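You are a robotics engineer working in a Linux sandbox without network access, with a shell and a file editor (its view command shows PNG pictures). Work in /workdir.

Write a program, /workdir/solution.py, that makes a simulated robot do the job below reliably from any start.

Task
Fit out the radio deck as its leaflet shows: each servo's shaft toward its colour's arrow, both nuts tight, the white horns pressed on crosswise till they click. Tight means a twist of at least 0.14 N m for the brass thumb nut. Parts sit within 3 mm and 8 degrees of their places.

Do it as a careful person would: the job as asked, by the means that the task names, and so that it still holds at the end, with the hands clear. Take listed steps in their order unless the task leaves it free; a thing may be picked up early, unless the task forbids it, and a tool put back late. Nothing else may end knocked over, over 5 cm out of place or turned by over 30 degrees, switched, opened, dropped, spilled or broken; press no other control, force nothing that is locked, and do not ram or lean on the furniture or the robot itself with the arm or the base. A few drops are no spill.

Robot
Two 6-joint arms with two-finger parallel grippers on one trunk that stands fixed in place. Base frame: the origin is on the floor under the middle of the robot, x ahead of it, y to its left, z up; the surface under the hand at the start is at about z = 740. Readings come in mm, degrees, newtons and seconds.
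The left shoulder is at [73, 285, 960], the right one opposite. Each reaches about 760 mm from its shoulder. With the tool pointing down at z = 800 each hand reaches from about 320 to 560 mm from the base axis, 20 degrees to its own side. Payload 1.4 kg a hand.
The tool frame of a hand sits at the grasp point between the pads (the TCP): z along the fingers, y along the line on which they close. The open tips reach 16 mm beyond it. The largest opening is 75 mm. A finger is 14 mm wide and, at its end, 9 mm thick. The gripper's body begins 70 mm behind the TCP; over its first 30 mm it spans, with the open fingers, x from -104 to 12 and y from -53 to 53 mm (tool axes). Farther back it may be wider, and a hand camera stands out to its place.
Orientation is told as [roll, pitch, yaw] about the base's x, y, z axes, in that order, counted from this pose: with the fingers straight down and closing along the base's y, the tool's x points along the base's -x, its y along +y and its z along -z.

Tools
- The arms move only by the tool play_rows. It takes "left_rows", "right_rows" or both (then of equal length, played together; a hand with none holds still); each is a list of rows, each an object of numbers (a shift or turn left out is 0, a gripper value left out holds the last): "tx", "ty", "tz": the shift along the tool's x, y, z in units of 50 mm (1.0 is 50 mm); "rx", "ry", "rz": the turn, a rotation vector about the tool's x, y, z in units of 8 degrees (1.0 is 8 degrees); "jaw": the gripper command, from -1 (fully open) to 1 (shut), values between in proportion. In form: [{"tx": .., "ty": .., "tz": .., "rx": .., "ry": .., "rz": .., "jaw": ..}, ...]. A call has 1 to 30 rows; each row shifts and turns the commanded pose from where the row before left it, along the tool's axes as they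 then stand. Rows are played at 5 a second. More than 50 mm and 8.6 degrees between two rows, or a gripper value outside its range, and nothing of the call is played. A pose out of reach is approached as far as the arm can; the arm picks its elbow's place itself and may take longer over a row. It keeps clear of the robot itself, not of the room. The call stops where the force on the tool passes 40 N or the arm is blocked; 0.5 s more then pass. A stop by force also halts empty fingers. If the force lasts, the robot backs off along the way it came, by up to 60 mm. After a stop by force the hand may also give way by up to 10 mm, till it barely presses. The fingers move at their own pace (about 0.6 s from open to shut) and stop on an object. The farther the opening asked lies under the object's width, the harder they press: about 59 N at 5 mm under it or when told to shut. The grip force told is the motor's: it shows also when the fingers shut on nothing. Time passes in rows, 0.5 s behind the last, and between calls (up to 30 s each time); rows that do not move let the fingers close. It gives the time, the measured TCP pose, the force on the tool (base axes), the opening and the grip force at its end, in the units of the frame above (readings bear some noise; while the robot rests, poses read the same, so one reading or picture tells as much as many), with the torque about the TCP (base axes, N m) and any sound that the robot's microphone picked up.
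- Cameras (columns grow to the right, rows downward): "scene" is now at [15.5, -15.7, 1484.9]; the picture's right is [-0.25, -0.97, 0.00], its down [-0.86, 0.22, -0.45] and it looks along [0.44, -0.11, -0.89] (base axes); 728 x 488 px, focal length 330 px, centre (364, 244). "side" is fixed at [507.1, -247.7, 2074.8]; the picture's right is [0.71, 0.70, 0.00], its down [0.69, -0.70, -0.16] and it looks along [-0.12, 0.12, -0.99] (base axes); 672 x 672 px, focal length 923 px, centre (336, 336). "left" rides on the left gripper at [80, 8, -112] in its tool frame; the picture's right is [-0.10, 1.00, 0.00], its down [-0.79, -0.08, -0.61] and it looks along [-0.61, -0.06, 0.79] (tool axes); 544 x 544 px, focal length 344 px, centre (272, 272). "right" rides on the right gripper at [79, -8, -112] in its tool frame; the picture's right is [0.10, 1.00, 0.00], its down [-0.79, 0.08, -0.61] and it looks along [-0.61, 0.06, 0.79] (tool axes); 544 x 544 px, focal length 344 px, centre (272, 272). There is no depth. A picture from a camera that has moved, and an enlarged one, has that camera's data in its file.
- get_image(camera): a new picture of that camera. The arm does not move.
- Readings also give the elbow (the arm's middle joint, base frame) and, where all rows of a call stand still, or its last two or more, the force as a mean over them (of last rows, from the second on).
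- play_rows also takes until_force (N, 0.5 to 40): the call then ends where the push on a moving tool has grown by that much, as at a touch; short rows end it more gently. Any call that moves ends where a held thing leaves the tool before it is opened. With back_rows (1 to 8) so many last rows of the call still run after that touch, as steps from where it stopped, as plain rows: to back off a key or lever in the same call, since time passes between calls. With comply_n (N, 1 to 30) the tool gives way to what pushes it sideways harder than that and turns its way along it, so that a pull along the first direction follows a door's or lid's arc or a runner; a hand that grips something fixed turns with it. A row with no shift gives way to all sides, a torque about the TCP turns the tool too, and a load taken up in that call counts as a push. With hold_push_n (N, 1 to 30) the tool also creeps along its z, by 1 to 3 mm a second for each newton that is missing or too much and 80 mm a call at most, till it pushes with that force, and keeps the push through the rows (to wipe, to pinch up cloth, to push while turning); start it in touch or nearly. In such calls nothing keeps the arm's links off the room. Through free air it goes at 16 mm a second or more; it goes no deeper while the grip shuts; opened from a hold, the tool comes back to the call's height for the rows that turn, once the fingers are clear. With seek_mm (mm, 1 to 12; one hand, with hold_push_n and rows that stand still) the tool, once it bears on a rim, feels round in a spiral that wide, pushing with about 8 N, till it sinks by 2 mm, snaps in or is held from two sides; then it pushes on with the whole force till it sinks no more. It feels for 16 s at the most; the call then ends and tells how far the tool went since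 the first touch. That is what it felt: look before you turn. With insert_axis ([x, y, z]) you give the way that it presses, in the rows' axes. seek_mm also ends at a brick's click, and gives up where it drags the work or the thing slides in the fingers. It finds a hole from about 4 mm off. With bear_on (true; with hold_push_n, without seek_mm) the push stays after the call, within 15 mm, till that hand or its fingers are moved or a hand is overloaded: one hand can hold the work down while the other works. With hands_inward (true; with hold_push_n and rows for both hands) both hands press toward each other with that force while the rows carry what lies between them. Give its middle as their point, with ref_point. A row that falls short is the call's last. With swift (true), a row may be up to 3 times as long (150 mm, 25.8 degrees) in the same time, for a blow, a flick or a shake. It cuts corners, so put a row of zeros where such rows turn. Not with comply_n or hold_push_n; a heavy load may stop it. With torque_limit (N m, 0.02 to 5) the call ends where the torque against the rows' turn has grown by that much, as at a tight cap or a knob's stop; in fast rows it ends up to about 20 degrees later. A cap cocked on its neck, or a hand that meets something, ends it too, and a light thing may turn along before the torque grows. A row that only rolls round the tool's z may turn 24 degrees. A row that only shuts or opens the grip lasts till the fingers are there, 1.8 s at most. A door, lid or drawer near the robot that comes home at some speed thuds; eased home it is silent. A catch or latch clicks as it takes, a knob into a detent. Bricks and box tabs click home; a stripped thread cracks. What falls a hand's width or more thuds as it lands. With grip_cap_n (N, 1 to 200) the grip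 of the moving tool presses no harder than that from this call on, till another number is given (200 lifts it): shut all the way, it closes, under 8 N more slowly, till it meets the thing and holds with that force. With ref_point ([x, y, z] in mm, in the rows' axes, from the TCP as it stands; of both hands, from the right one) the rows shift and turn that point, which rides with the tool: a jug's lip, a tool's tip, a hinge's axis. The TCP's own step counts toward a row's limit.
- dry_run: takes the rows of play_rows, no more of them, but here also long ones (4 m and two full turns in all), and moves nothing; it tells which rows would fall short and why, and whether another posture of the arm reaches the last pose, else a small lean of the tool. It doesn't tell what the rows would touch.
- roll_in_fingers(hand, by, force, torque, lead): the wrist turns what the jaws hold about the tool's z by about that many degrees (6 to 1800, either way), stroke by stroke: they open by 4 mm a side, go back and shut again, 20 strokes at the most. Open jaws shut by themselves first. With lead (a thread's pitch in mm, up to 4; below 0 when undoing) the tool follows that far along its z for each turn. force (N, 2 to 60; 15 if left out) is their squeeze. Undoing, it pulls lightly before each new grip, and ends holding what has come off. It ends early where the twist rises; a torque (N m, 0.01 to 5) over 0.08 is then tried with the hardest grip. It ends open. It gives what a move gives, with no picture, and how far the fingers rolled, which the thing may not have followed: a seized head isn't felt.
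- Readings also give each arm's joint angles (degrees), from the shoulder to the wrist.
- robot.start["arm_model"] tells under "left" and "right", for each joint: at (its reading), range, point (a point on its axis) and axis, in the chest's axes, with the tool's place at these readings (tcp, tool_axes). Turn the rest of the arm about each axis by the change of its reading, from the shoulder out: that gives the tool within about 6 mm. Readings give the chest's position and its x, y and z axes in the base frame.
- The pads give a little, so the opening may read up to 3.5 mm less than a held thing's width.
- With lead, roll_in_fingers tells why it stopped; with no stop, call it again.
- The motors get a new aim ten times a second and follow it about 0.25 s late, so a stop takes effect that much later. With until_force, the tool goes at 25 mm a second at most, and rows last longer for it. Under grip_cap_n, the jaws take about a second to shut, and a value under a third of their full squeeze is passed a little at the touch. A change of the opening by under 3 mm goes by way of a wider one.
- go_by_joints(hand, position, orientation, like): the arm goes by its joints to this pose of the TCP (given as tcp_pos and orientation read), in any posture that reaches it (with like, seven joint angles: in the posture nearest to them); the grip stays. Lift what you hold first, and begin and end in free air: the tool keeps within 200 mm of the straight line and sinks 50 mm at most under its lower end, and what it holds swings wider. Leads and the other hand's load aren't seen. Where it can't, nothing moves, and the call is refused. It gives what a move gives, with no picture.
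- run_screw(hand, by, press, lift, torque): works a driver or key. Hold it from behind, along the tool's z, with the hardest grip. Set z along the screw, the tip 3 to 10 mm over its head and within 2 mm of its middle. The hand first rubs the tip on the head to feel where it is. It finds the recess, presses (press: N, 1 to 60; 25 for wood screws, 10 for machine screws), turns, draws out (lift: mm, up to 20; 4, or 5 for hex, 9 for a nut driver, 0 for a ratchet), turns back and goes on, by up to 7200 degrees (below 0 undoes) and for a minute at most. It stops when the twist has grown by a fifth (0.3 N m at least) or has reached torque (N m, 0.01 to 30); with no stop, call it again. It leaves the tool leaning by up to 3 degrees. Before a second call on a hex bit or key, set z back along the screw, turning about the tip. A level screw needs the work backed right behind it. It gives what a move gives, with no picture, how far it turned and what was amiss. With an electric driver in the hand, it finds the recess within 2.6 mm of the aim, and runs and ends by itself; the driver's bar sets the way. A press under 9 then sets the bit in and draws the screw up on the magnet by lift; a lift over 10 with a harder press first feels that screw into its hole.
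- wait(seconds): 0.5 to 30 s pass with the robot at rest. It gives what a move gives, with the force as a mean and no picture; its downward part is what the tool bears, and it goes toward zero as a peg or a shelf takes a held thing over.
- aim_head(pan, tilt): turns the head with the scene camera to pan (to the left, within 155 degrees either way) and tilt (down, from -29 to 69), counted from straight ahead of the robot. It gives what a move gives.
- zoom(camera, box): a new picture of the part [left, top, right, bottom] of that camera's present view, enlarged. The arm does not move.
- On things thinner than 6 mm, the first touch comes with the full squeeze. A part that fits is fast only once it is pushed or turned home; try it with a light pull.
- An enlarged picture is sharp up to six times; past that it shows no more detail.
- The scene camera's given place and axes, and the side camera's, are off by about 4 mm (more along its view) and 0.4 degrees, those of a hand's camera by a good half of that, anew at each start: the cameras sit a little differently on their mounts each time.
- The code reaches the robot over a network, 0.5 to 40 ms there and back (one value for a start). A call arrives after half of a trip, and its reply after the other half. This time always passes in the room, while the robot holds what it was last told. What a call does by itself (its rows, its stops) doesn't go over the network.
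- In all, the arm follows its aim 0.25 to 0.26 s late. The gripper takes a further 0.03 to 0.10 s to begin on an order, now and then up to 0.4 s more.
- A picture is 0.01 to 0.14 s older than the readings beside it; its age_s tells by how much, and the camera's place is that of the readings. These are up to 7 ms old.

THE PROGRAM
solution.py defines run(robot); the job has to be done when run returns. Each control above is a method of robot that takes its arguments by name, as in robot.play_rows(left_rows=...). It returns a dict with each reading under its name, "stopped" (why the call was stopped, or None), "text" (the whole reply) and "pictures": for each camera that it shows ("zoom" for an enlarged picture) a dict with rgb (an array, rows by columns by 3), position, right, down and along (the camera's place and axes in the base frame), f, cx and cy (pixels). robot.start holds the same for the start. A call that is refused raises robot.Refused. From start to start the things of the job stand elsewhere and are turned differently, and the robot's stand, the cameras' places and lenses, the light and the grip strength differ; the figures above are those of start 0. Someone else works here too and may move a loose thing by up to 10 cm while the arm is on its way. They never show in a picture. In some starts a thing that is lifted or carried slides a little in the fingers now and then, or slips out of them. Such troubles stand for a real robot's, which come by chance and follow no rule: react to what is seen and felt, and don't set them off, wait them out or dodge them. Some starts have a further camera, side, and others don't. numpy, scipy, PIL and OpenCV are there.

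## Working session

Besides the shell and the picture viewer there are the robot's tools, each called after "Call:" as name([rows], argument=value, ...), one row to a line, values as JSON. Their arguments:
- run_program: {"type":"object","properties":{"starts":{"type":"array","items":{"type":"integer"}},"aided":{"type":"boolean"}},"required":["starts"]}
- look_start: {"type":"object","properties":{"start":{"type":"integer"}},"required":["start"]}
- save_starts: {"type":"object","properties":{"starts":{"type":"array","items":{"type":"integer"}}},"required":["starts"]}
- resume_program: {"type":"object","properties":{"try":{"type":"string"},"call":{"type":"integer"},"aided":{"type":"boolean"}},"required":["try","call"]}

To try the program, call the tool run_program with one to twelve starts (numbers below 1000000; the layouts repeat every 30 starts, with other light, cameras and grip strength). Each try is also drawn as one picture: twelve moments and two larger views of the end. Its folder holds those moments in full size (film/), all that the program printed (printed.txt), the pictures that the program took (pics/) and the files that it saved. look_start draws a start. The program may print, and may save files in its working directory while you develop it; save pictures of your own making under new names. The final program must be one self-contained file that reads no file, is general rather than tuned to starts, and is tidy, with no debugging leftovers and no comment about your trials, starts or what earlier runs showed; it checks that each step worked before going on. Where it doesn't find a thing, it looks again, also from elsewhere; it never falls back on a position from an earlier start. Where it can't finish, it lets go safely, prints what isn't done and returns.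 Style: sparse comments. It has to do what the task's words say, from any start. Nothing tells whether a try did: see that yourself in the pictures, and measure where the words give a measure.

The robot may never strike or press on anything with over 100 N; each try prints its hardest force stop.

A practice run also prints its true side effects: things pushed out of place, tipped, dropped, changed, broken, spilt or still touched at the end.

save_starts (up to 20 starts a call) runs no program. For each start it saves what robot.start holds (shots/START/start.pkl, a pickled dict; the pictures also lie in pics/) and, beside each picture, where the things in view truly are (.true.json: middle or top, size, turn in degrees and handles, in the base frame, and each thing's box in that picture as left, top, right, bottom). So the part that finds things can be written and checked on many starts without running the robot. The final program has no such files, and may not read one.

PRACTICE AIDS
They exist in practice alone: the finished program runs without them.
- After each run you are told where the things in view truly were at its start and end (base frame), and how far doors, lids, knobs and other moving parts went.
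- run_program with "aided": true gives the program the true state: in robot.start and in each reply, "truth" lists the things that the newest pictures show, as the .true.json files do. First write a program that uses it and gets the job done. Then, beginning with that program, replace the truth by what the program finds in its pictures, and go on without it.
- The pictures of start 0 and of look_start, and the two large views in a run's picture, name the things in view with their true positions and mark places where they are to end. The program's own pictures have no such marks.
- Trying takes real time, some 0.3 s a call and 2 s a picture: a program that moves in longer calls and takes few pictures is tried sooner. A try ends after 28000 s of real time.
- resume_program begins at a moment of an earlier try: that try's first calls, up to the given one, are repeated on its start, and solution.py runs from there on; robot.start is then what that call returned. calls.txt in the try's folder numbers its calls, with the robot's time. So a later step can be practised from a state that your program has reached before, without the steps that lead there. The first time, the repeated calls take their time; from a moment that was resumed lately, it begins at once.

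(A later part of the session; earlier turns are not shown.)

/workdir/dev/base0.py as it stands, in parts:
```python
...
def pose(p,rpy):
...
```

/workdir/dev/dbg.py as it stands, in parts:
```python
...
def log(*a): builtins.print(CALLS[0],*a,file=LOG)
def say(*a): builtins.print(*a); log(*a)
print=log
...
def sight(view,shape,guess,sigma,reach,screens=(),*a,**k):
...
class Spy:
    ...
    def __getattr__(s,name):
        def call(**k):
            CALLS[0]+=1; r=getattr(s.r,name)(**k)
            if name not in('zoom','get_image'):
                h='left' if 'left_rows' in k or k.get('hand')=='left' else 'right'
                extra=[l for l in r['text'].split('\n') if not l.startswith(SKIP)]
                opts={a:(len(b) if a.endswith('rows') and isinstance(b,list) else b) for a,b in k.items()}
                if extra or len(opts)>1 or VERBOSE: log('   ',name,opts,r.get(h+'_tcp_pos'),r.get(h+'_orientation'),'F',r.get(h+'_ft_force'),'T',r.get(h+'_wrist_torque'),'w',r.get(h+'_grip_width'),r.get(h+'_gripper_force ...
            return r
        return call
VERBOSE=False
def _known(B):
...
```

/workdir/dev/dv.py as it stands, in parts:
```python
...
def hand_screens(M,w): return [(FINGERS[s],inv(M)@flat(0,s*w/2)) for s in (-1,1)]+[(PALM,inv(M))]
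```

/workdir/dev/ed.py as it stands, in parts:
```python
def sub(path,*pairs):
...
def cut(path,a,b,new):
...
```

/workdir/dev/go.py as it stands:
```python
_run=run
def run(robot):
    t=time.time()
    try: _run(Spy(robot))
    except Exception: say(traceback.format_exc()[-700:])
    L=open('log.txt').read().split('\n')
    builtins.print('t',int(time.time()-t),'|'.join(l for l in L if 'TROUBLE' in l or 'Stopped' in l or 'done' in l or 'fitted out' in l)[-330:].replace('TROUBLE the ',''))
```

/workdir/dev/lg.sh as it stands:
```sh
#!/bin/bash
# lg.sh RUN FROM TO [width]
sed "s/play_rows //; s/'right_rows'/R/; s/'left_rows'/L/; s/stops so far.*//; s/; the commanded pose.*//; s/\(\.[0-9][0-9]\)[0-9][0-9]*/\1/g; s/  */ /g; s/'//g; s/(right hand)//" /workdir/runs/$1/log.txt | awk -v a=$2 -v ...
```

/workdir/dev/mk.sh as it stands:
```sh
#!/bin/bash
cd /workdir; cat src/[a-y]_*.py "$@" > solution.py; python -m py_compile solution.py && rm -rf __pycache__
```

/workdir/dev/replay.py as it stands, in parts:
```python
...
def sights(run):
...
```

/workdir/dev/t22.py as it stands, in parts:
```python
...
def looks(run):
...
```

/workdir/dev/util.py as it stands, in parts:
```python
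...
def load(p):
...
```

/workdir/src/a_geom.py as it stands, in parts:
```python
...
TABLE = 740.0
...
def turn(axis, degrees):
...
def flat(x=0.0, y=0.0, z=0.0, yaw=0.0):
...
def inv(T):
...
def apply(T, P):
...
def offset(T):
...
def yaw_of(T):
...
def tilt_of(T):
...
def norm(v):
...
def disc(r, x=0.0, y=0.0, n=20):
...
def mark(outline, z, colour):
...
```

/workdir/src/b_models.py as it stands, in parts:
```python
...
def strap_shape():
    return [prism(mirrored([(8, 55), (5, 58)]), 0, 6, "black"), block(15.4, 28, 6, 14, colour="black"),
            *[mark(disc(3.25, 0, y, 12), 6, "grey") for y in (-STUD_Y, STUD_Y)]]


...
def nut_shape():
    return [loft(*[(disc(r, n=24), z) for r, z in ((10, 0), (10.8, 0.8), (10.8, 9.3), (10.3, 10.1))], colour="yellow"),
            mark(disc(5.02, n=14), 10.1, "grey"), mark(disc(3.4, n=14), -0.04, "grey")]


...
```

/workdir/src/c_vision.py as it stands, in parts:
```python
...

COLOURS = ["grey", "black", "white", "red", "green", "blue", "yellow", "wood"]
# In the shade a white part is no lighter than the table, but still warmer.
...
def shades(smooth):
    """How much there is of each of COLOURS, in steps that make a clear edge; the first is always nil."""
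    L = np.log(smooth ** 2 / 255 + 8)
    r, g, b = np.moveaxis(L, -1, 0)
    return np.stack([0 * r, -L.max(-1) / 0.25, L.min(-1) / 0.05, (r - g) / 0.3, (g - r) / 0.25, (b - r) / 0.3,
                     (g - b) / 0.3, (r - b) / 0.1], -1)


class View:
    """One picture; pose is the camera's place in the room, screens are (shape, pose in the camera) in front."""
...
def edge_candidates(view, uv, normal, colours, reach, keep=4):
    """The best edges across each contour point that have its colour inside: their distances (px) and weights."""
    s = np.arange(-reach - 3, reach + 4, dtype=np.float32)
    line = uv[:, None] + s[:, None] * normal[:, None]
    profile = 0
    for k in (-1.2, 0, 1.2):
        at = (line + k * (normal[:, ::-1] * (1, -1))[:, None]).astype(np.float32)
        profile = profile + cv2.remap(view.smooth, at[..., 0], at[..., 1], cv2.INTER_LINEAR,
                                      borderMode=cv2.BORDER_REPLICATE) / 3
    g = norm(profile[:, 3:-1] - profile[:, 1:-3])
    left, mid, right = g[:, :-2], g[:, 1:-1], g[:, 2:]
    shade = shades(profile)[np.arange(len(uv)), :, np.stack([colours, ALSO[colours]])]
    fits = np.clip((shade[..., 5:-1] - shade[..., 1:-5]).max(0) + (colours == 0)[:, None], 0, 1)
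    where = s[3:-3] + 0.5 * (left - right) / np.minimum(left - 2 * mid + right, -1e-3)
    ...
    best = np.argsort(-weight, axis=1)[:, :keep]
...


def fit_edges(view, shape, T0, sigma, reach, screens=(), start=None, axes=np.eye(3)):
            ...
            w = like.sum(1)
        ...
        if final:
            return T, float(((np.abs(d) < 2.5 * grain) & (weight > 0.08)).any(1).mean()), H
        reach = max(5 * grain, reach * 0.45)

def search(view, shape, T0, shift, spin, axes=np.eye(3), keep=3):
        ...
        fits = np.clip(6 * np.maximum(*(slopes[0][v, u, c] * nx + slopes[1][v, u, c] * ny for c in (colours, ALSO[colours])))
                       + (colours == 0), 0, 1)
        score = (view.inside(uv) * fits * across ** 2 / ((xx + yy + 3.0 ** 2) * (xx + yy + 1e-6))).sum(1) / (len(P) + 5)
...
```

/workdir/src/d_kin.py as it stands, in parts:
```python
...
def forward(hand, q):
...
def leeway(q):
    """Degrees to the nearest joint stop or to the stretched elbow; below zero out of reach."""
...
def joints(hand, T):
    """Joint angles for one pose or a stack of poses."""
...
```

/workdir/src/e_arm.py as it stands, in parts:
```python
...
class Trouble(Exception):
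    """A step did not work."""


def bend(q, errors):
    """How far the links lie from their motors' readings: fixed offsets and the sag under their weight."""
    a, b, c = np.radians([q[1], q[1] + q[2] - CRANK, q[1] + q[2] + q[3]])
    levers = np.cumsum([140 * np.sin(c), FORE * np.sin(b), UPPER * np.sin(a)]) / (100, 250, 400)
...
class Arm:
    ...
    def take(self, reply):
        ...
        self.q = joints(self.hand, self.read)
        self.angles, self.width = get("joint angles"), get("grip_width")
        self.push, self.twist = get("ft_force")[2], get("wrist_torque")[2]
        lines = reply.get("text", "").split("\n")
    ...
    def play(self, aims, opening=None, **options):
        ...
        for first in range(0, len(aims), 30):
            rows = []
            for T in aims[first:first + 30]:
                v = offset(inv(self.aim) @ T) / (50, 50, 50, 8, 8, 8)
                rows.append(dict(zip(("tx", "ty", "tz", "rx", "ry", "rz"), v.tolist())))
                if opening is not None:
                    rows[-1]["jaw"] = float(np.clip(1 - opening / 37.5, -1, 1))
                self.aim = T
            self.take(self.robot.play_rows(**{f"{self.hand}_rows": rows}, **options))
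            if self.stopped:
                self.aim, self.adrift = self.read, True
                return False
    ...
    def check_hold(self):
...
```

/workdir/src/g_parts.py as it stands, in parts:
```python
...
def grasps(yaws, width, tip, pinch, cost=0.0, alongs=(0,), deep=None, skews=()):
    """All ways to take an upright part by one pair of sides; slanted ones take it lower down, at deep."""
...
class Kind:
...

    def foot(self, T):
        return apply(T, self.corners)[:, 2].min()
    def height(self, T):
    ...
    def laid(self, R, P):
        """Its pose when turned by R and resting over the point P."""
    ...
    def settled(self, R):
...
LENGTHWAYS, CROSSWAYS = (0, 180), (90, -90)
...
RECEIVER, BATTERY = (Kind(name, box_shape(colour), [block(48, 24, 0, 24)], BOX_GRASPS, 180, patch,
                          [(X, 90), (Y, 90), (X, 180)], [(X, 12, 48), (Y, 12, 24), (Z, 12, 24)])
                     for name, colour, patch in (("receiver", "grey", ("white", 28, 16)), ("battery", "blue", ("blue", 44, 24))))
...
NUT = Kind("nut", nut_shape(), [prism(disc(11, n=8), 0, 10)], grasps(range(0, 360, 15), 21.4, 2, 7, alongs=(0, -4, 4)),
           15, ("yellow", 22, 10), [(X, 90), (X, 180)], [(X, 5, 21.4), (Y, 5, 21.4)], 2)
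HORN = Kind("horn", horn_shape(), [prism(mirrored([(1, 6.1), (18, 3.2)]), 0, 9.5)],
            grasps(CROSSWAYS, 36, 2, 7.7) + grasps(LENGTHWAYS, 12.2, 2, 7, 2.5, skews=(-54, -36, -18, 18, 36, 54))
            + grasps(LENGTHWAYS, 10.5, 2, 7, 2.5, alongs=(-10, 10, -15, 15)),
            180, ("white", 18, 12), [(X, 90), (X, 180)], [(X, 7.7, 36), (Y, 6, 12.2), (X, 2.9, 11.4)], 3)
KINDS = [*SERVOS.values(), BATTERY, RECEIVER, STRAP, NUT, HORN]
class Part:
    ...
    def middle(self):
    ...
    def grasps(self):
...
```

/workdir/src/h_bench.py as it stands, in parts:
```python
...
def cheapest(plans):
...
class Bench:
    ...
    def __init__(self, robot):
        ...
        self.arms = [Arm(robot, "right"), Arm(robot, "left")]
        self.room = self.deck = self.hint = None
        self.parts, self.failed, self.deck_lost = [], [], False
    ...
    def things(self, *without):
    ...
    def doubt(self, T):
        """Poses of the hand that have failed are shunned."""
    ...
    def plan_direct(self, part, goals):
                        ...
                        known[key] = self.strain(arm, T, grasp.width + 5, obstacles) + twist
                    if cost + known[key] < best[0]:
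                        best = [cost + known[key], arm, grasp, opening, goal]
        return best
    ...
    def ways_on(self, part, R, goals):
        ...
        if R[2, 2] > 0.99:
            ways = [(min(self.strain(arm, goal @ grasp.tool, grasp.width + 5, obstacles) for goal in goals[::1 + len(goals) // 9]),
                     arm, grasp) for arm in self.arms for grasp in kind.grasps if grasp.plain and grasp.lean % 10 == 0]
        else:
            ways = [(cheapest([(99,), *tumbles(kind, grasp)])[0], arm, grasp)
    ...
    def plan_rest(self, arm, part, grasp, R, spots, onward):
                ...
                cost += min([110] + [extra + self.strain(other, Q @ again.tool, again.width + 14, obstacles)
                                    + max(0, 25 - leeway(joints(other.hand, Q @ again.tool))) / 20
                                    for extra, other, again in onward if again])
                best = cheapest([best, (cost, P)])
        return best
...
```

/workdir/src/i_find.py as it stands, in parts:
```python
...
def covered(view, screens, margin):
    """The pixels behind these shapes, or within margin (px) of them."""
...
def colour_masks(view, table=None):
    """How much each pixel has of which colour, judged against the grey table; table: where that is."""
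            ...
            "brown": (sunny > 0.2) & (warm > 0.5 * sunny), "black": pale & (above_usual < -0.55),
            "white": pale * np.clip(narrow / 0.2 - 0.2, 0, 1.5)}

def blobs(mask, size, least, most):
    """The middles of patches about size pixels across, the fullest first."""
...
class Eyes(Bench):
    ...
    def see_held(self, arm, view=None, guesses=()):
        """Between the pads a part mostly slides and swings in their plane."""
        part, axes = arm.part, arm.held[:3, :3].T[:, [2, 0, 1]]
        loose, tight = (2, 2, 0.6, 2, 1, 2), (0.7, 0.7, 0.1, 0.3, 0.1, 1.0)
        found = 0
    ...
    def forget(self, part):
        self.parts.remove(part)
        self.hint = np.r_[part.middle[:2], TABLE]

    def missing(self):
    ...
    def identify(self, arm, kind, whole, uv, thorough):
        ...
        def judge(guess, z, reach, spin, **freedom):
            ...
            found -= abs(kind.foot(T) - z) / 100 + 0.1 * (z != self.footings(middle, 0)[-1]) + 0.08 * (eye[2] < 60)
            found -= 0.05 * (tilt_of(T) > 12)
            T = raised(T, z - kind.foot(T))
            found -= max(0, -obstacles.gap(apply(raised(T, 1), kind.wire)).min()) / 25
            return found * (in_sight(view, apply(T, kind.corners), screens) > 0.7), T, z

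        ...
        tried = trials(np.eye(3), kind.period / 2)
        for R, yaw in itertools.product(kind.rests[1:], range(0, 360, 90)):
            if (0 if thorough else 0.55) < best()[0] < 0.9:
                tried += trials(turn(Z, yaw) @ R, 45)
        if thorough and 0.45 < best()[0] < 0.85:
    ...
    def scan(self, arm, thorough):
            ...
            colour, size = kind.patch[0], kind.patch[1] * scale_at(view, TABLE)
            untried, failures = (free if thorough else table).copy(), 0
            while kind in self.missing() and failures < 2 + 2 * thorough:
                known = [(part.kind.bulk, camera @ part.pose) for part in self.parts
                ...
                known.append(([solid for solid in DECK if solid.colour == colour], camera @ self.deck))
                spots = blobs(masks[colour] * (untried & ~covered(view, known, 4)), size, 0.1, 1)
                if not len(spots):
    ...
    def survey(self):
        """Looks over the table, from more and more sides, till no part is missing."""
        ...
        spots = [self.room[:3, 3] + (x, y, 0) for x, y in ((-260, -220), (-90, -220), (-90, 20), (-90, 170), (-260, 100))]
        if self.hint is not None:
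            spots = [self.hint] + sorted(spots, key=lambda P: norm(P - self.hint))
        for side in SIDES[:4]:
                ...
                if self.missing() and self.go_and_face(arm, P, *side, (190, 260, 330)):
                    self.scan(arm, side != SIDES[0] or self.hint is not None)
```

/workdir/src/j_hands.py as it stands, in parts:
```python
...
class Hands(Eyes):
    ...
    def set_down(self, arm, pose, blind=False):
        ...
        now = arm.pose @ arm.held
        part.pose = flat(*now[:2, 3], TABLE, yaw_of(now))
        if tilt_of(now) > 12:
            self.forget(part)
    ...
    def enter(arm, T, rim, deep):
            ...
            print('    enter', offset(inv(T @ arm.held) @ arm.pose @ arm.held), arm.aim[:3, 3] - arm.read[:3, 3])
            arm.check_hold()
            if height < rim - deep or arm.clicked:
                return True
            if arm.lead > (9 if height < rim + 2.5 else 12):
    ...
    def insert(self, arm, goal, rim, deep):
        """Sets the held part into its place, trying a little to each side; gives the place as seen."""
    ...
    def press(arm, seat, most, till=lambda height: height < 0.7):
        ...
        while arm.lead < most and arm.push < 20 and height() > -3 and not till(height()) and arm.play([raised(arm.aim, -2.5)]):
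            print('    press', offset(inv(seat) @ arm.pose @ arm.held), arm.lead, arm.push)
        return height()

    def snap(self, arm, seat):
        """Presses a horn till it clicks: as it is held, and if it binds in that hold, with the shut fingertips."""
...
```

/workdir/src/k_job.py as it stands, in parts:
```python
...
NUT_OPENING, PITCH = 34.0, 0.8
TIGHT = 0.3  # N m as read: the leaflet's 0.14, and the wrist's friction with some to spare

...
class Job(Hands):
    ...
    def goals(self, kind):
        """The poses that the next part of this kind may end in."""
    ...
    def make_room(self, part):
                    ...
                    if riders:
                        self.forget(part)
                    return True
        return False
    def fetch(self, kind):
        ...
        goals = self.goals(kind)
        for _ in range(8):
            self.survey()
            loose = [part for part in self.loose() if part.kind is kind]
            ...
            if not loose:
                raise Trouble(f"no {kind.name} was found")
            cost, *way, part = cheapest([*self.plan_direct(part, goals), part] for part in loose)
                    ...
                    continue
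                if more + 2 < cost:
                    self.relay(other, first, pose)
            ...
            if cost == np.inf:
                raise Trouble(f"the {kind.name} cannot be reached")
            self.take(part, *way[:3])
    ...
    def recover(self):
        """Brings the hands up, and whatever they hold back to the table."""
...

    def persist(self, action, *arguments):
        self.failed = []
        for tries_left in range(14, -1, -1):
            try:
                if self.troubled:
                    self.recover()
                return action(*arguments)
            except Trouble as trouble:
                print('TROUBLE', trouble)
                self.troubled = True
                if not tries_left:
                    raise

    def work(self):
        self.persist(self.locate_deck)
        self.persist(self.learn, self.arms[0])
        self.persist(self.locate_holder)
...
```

```bash
cd /workdir; cat dev/ed.py | head -20; cat > /tmp/e1.py <<'E'
import sys; sys.path.insert(0,'dev')
from ed import *
sub('src/b_models.py',('10.1, "grey"), mark(disc(3.4, n=14), -0.04, "grey")','10.1, "any"), mark(disc(3.4, n=14), -0.04, "any")'),('12), 6, "grey")','12), 6, "any")'))
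sub('src/c_vision.py',
 ('COLOURS = ["grey", "black"','COLOURS = ["grey", "any", "black"'),
 ('in steps that make a clear edge; the first is always nil."""','in steps that make a clear edge; the first two are always nil."""'),
 ('np.stack([0 * r, -L.max','np.stack([0 * r, 0 * r, -L.max'),
 ('(colours == 0)[:, None]','(colours < 2)[:, None]'),
 ('+ (colours == 0), 0, 1)','+ (colours < 2), 0, 1)'),
 ('''            return T, float(((np.abs(d) < 2.5 * grain) & (weight > 0.08)).any(1).mean()), H
''','''            found = ((np.abs(d) < 2.5 * grain) & (weight > 0.08)).any(1)
            # Grey on the grey table often shows no edge at all.
            return T, np.average(found, weights=np.where(colours == 0, 0.3, 1)), H
'''))
sub('src/g_parts.py',
 ('''    def foot(self, T):''','''    def clumsiness(self, grasp):
        """How much harder it is to fit from this hold: a slanted camera places a part less well, a small one above all."""
        return (max(0, abs(grasp.lean) - 10) / (5 if self.radius < 20 else 14)) ** 2 + 5 * (grasp.width < 14)

    def foot(self, T):'''),
 ('[(X, 5, 21.4), (Y, 5, 21.4)], 2)','[(turn(Z, yaw) @ X, 5, 21.4) for yaw in range(0, 180, 20)], 2)'),
 ('''
            + grasps(LENGTHWAYS, 10.5, 2, 7, 2.5, alongs=(-10, 10, -15, 15)),''','''
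            + grasps(LENGTHWAYS, 10.5, 2, 7, 25, alongs=(-8, 8)),'''))
sub('src/h_bench.py',
 ('self.room = self.deck = self.hint = None','self.room = self.deck = self.lost = None'),
 ('''                    if cost + known[key] < best[0]:
                        best = [cost + known[key], arm, grasp, opening, goal]''','''                    best = cheapest([best, [cost + known[key] + part.kind.clumsiness(grasp), arm, grasp, opening, goal]])'''),
 ('''for goal in goals[::1 + len(goals) // 9]),
                     arm, grasp) for arm in self.arms for grasp in kind.grasps if grasp.plain and grasp.lean % 10 == 0]''',
  '''for goal in goals[::1 + len(goals) // 9])
                     + kind.clumsiness(grasp), arm, grasp)
                    for arm in self.arms for grasp in kind.grasps if grasp.plain and grasp.lean % 10 == 0]'''),
 ('''                                    + max(0, 25 - leeway(joints(other.hand, Q @ again.tool))) / 20
''','''                                    + max(0, 25 - leeway(joints(other.hand, Q @ again.tool))) / 20
                                    + self.doubt(Q @ again.tool)
'''))
sub('src/i_find.py',
 ('''        self.hint = np.r_[part.middle[:2], TABLE]
''','''        self.lost = part
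'''),
 ('''            found -= 0.05 * (tilt_of(T) > 12)
''','''            found -= 0.05 * (tilt_of(T) > 12)
            if self.lost and self.lost.kind is kind:  # on its side it may look alike both ways round
                found += 0.05 * (np.clip(2 * T[:2, 2] @ self.lost.pose[:2, 2], -2, 2))
'''),
 ('if (0 if thorough else 0.55) < best()[0] < 0.9:','if (0 if thorough else 0.55) < best()[0] < (0.9 if kind.radius < 20 else 0.8):'),
 ('''        if self.hint is not None:
            spots = [self.hint] + sorted(spots, key=lambda P: norm(P - self.hint))''','''        if self.lost:
            last = np.r_[self.lost.middle[:2], TABLE]
            spots = [last] + sorted(spots, key=lambda P: norm(P - last))'''),
 ('self.hint is not None)','self.lost is not None)'),
 ('''        part, axes = arm.part, arm.held[:3, :3].T[:, [2, 0, 1]]
''','''        arm.check_hold()
        part, axes = arm.part, arm.held[:3, :3].T[:, [2, 0, 1]]
'''))
sub('src/j_hands.py',
 ('''        part.pose = flat(*now[:2, 3], TABLE, yaw_of(now))
''','''        part.pose = part.kind.laid(part.kind.settled(now[:3, :3]), np.r_[apply(now, part.kind.shape[0].middle)[:2], TABLE])
'''),
 ('''arm.lead, arm.push)
        return height()''','''arm.lead, arm.push)
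            if norm((arm.pose @ arm.held - seat)[:2, 3]) > 3.8:
                raise Trouble(f"the {arm.part.kind.name} has slid off its place")
        return height()'''))
E
python /tmp/e1.py; sed -i 's/0.05 \* (np.clip(2 \* T\[:2, 2\] @ self.lost.pose\[:2, 2\], -2, 2))/0.1 * T[:2, 2] @ self.lost.pose[:2, 2]/' src/i_find.py; grep -n "hint\|self.lost" src/*.py; grep -n '"grey"' src/*.py
```

```text
def sub(path,*pairs):
    path='/workdir/src/'+path if '/' not in path else path
    s=open(path).read()
    for a,b in pairs:
        assert a in s,(path,a)
        s=s.replace(a,b)
    open(path,'w').write(s)
def cut(path,a,b,new):
    path='/workdir/src/'+path if '/' not in path else path
    s=open(path).read(); i=s.index(a); j=s.index(b,i) if b else len(s)
    open(path,'w').write(s[:i]+new+s[j:])
src/h_bench.py:66:        self.room = self.deck = self.lost = None
src/i_find.py:261:        self.lost = part
src/i_find.py:287:            if self.lost and self.lost.kind is kind:  # on its side it may look alike both ways round
src/i_find.py:288:                found += 0.1 * T[:2, 2] @ self.lost.pose[:2, 2]
src/i_find.py:337:        if self.lost:
src/i_find.py:338:            last = np.r_[self.lost.middle[:2], TABLE]
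src/i_find.py:343:                    self.scan(arm, side != SIDES[0] or self.lost is not None)
src/b_models.py:11:             mark(rect(40, 17.9, BED_X, -BED_Y), top + 0.2, "blue"), mark(rect(40, 17.9, BED_X, BED_Y), top + 0.2, "grey")]
src/c_vision.py:5:COLOURS = ["grey", "any", "black", "white", "red", "green", "blue", "yellow", "wood"]
src/c_vision.py:73:    colours = np.array([COLOURS.index(solid.colour or "grey") for solid in shape])[owner]
src/c_vision.py:82:        twins = keep & (colours == COLOURS.index(solid.colour or "grey")) & (owner != k)
src/g_parts.py:115:                     for name, colour, patch in (("receiver", "grey", ("white", 28, 16)), ("battery", "blue", ("blue", 44, 24))))
```

```bash
cd /workdir; cat > /tmp/e2.py <<'E'
import sys; sys.path.insert(0,'dev')
from ed import *
sub('src/c_vision.py',
 ('''            found = ((np.abs(d) < 2.5 * grain) & (weight > 0.08)).any(1)
            # Grey on the grey table often shows no edge at all.
            return T, np.average(found, weights=np.where(colours == 0, 0.3, 1)), H
''','''            found = ((np.abs(d) < 2.5 * grain) & (weight > 0.08)).any(1)
            grey = colours == 0  # on the grey table it often shows no edge at all
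            return T, np.average(np.maximum(found, 0.4 * grey), weights=1 - 0.7 * grey), H
'''))
sub('src/e_arm.py',
 ('''    """A step did not work."""
''','''    """A step did not work."""


class Impasse(Trouble):
    """A step cannot even be begun."""
'''),
 ('''        self.angles, self.width = get("joint angles"), get("grip_width")
''','''        self.time, self.angles, self.width = reply["time_s"], get("joint angles"), get("grip_width")
'''),
 ('''            rows = []
            for T in aims[first:first + 30]:
                v = offset(inv(self.aim) @ T) / (50, 50, 50, 8, 8, 8)
''','''            rows, aim = [], self.aim
            for T in aims[first:first + 30]:
                v, aim = offset(inv(aim) @ T) / (50, 50, 50, 8, 8, 8), T
'''),
 ('''                self.aim = T
            self.take(self.robot.play_rows(**{f"{self.hand}_rows": rows}, **options))
''','''            self.take(self.robot.play_rows(**{f"{self.hand}_rows": rows}, **options))
            self.aim = aim
'''))
sub('src/k_job.py',
 ('''TIGHT = 0.3''','''PATIENCE = 3600  # s; after that a step gets three tries only
TIGHT = 0.3'''),
 ('for _ in range(8):\n            self.survey()','for relays in range(8):\n            self.survey()'),
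 ('raise Trouble(f"no {kind.name} was found")','raise Impasse(f"no {kind.name} was found")'),
 ('if more + 2 < cost:','if more + 2 + 2 * relays < cost:'),
 ('''                raise Trouble(f"the {kind.name} cannot be reached")''','''                self.forget(part)
                raise Impasse(f"the {kind.name} cannot be reached")'''))
cut('src/k_job.py','    def persist(','    def work(','''    def persist(self, action, *arguments):
        """Tries a step again and again, clearing up after each failure."""
        self.failed, tries = [], 0
        while True:
            try:
                if self.troubled:
                    self.recover()
                return action(*arguments)
            except (Trouble, ValueError, self.robot.Refused) as trouble:
                print('TROUBLE', trouble if isinstance(trouble, Trouble) else traceback.format_exc())
                self.troubled = True
                tries += 6 if isinstance(trouble, Impasse) else 1
                if tries >= (18 if max(arm.time for arm in self.arms) < PATIENCE else 3):
                    raise Trouble(trouble) from trouble

''')
E
python /tmp/e2.py; sed -n 1,16p src/a_geom.py; cd dev; cat > t37.py <<'E'
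from replay import *
def whole(run,call):
    L=[]; f=open(f'/workdir/runs/{run}/looks.pkl','rb')
    while True:
        try: c,hand,q,mount,err=pickle.load(f)
        except EOFError: break
        if c==call: break
    st=pickle.load(open(f'/workdir/shots/{int(run.split("start")[1])%30}/start.pkl','rb')); pic=dict(st['pictures'][hand]); pic['rgb']=cv2.imread(f'/workdir/runs/{run}/dbg/r{call:03d}.png')[:,:,::-1]
    return View(pic,forward(hand,q+bend(q,err))@mount,hand_screens(mount,75))
if __name__=='__main__':
    ims=[]
    for run,call in (('030_start5',860),('030_start8',226),('030_start8',268),('030_start8',332)):
        v=whole(run,call); m=colour_masks(v); L=np.log(v.smooth**2/255+8).mean(-1)
        au=L-cv2.medianBlur((L*40).astype(np.uint8),51)/40
        ims.append(np.vstack([v.rgb[:,:,::-1],np.dstack([np.clip(m['white']*200,0,255),((au<-0.15)&(au>-0.7))*160,m['black']*200]).astype(np.uint8)]))
    cv2.imwrite('/tmp/m.png',cv2.resize(np.hstack(ims),None,fx=.7,fy=.7,interpolation=cv2.INTER_AREA))
E
python t37.py; cd ..; dev/lg.sh 030_start5 860 864 100 | awk '$4>0.6 || $2!="sight"'
```

```text
"""Fits out the radio deck: servos, receiver and battery, strap, thumb nuts, horns."""
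import contextlib
import itertools

import cv2
import numpy as np
from scipy.ndimage import maximum_filter1d
from scipy.optimize import least_squares
from scipy.spatial import ConvexHull
from scipy.spatial.transform import Rotation

TABLE = 740.0
X, Y, Z = np.eye(3)
DOWN = np.diag([-1.0, 1.0, -1.0])
```

View /tmp/m.png

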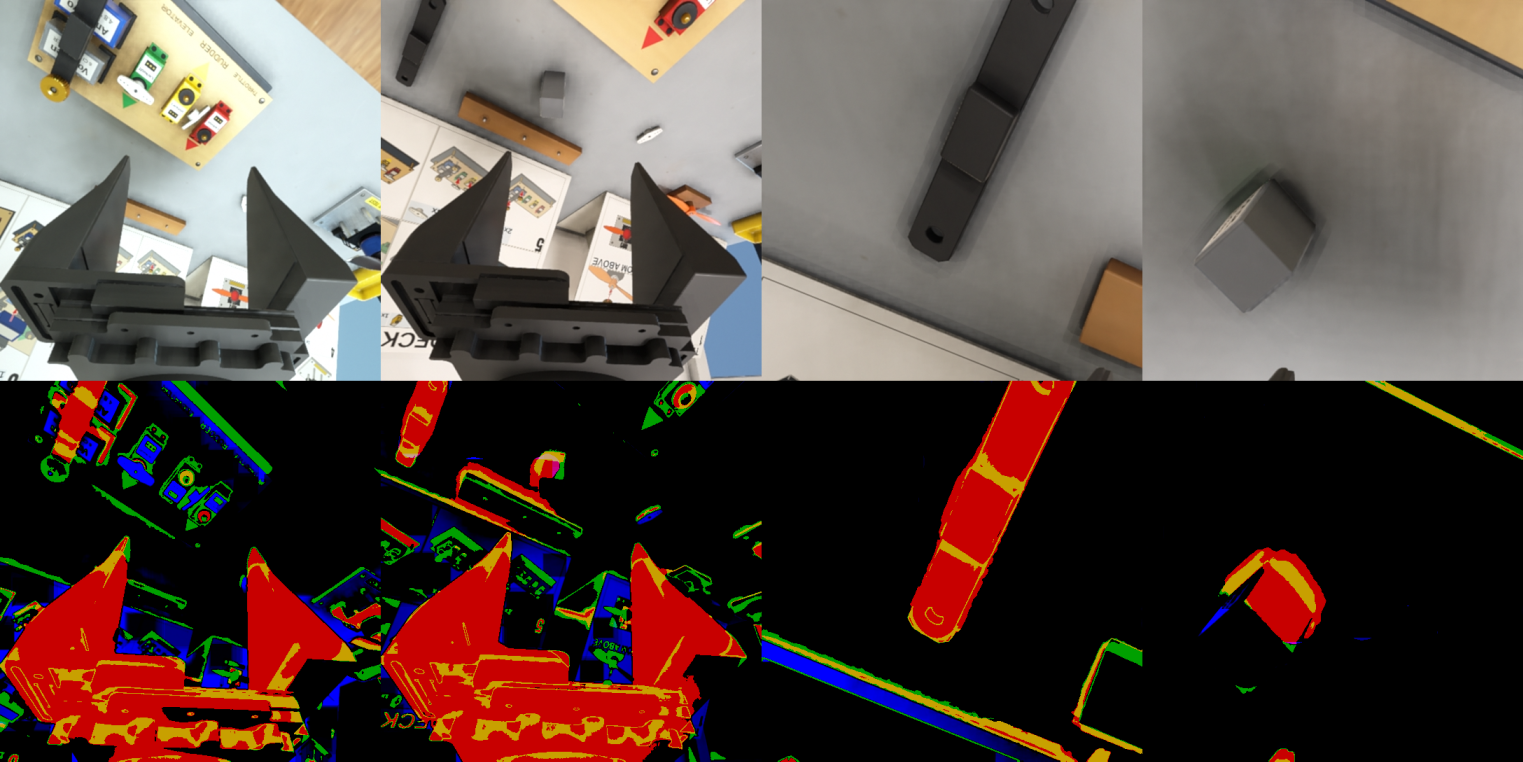

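```bash
cd /workdir; cat > /tmp/e3.py <<'E'
import sys; sys.path.insert(0,'dev')
from ed import *
sub('src/i_find.py',
 ('''            "white": pale *''','''            "dim": pale & (above_usual < -0.2), "white": pale *'''),
 ('''            untried, failures = (free if thorough else table).copy(), 0
''','''            untried, failures, mask = (free if thorough else table).copy(), 0, masks[colour]
            if thorough and kind is RECEIVER:  # its label may lie out of sight
                mask = mask + masks["dim"] * ~covered(view, [([solid], camera @ T) for solid, T in self.things()], 8)
'''),
 ('blobs(masks[colour] * (untried','blobs(mask * (untried'))
sub('dev/dbg.py',('''            CALLS[0]+=1; r=''','''            if time.time()-T0>CUTOFF: raise KeyboardInterrupt('cut off')
            CALLS[0]+=1; r='''),('VERBOSE=False','VERBOSE=False; T0=time.time(); CUTOFF=4300'))
sub('dev/go.py',('except Exception:','except KeyboardInterrupt: say("Stopped: CUT OFF")\n    except Exception:'))
E
python /tmp/e3.py; cd dev; (python t14.py $(seq 0 2 29) > /tmp/p0.txt &  python t14.py $(seq 1 2 29) > /tmp/p1.txt; wait); sort -n /tmp/p0.txt /tmp/p1.txt | cut -c1-200
```

```text
0 7s 
1 10s 
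2 11s 
3 15s bat[d25 r10 48/-20*]
4 10s red[d14 r8 40/40], rec[d27 r10 24/0*]
5 28s red[dinf r9 20/50], nut[d36 r8 21/45*], hor[d31 r9 12/30], hor[d33 r11 L12/0*]
6 20s gre[dinf r9 20/45], rec[d21 r15 48/45]
7 12s rec[d20 r10 24/0*]
8 36s nut[d40 r9 21/-30*], hor[dinf rinf ]
9 4s 
10 5s 
11 11s rec[d23 r14 24/40*], hor[dinf r16 12/45*]
12 27s 
13 30s nut[d38 r10 21/-30*], hor[d36 r16 L12/0*]
14 8s 
15 62s nut[d52 r22 21/50], hor[d10 r10 L36/20]
16 28s bat[dinf r9 48/10*]
17 41s yel[dinf r12 40/50*], red[dinf r8 20/0*], hor[d29 r10 12/-15*], hor[dinf r31 12/-35*]
18 5s 
19 76s nut[d50 r14 21/-30*]
20 26s 
21 36s rec[d31 r9 24/50], nut[d34 r9 21/-20*]
22 27s 
23 6s stroke right 13
24 29s 
25 6s rec[d24 r10 24/40*]
26 22s 
27 8s rec[d20 r9 24/-30*], bat[dinf r11 24/30*]
28 21s yel[d12 r10 20/40]
29 12s 
```

```bash
cd /workdir; dev/mk.sh dev/dbg.py dev/go.py; cp -r src old/src_031
cd dev; python t34.py; python - <<'E'
from replay import *
for run,calls in (('030_start8',(30,227,258,269,333,360,370)),('030_start19',(140,)),('030_start20',(165,))):
    best={}
    for s in sights(run):
        if s['call']>max(calls): break
        if s['call'] in calls and s['name']=='receiver' and s['found']>0.5:
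            T,f,_=sight(s['view'],s['shape'],s['guess'],s['sigma'],s['reach'],s['screens'],*s['a'],**s['k']); best.setdefault(s['call'],[]).append('%.2f>%.2f(up %.0f)'%(s['found'],f,T[2,2]))
    for c in best: print(run,c,*best[c][:7])
E
```

```text
0.7128378378378378 [ 525.56 -361.72  739.      0.31    1.06   88.24] 4.197587063510427 0.7097353133688652
0.8914285714285715 [ 516.19 -361.65  749.93   74.61   73.04   65.16] 4.3403297193817245 0.7219929735464569
0.8908045977011494 [ 528.37 -361.79  760.86 -126.74 -123.69    4.58] 4.3376575722877755 0.7217616880160146
0.8806818181818182 [ 528.37 -361.8   760.87  123.4  -126.77   -4.28] 4.337694349377965 0.7217648707634693
030_start8 30 0.71>0.86(up 1) 0.89>0.93(up -0) 0.54>0.72(up 0) 0.89>0.93(up -1) 0.88>0.93(up -1)
030_start8 227 0.82>0.89(up -0) 0.82>0.89(up 0) 0.95>0.97(up -0) 0.93>0.93(up 0) 0.73>0.66(up 0) 0.98>0.99(up -0) 0.93>0.96(up -1)
030_start8 258 0.67>0.51(up 1)
030_start8 269 0.60>0.56(up 1) 0.91>0.95(up 0) 0.77>0.81(up 0) 0.93>0.96(up -1) 0.93>0.96(up -1) 0.93>0.96(up -1)
030_start8 333 0.53>0.70(up 0) 0.96>0.98(up 0) 0.69>0.82(up 0) 0.98>0.99(up -0) 0.79>0.66(up 0) 0.54>0.72(up -1) 0.54>0.72(up -1)
030_start8 360 0.57>0.29(up 1)
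030_start8 370 0.64>0.58(up 1) 0.92>0.95(up 0) 0.81>0.86(up 0) 0.96>0.98(up -1) 0.95>0.97(up -1) 0.94>0.96(up -1)
```

```bash
cd /workdir; python - <<'E'
import sys; sys.path.insert(0,'dev')
from ed import *
sub('src/i_find.py',
 ('''        for R, yaw in itertools.product(kind.rests[1:], range(0, 360, 90)):
            if (0 if thorough else 0.55) < best()[0] < (0.9 if kind.radius < 20 else 0.8):
''','''        doubtful = kind.radius < 20 or best()[0] < 0.8
        for R, yaw in itertools.product(kind.rests[1:], range(0, 360, 90)):
            if doubtful and (0 if thorough else 0.55) < best()[0] < 0.9:
'''))
E
dev/mk.sh dev/dbg.py dev/go.py; rm -rf old/src_031; cp -r src old/src_031; python -c "
import pickle; s=pickle.load(open('shots/0/start.pkl','rb')); print(s['time_s'])"
```

```text
0.0
```

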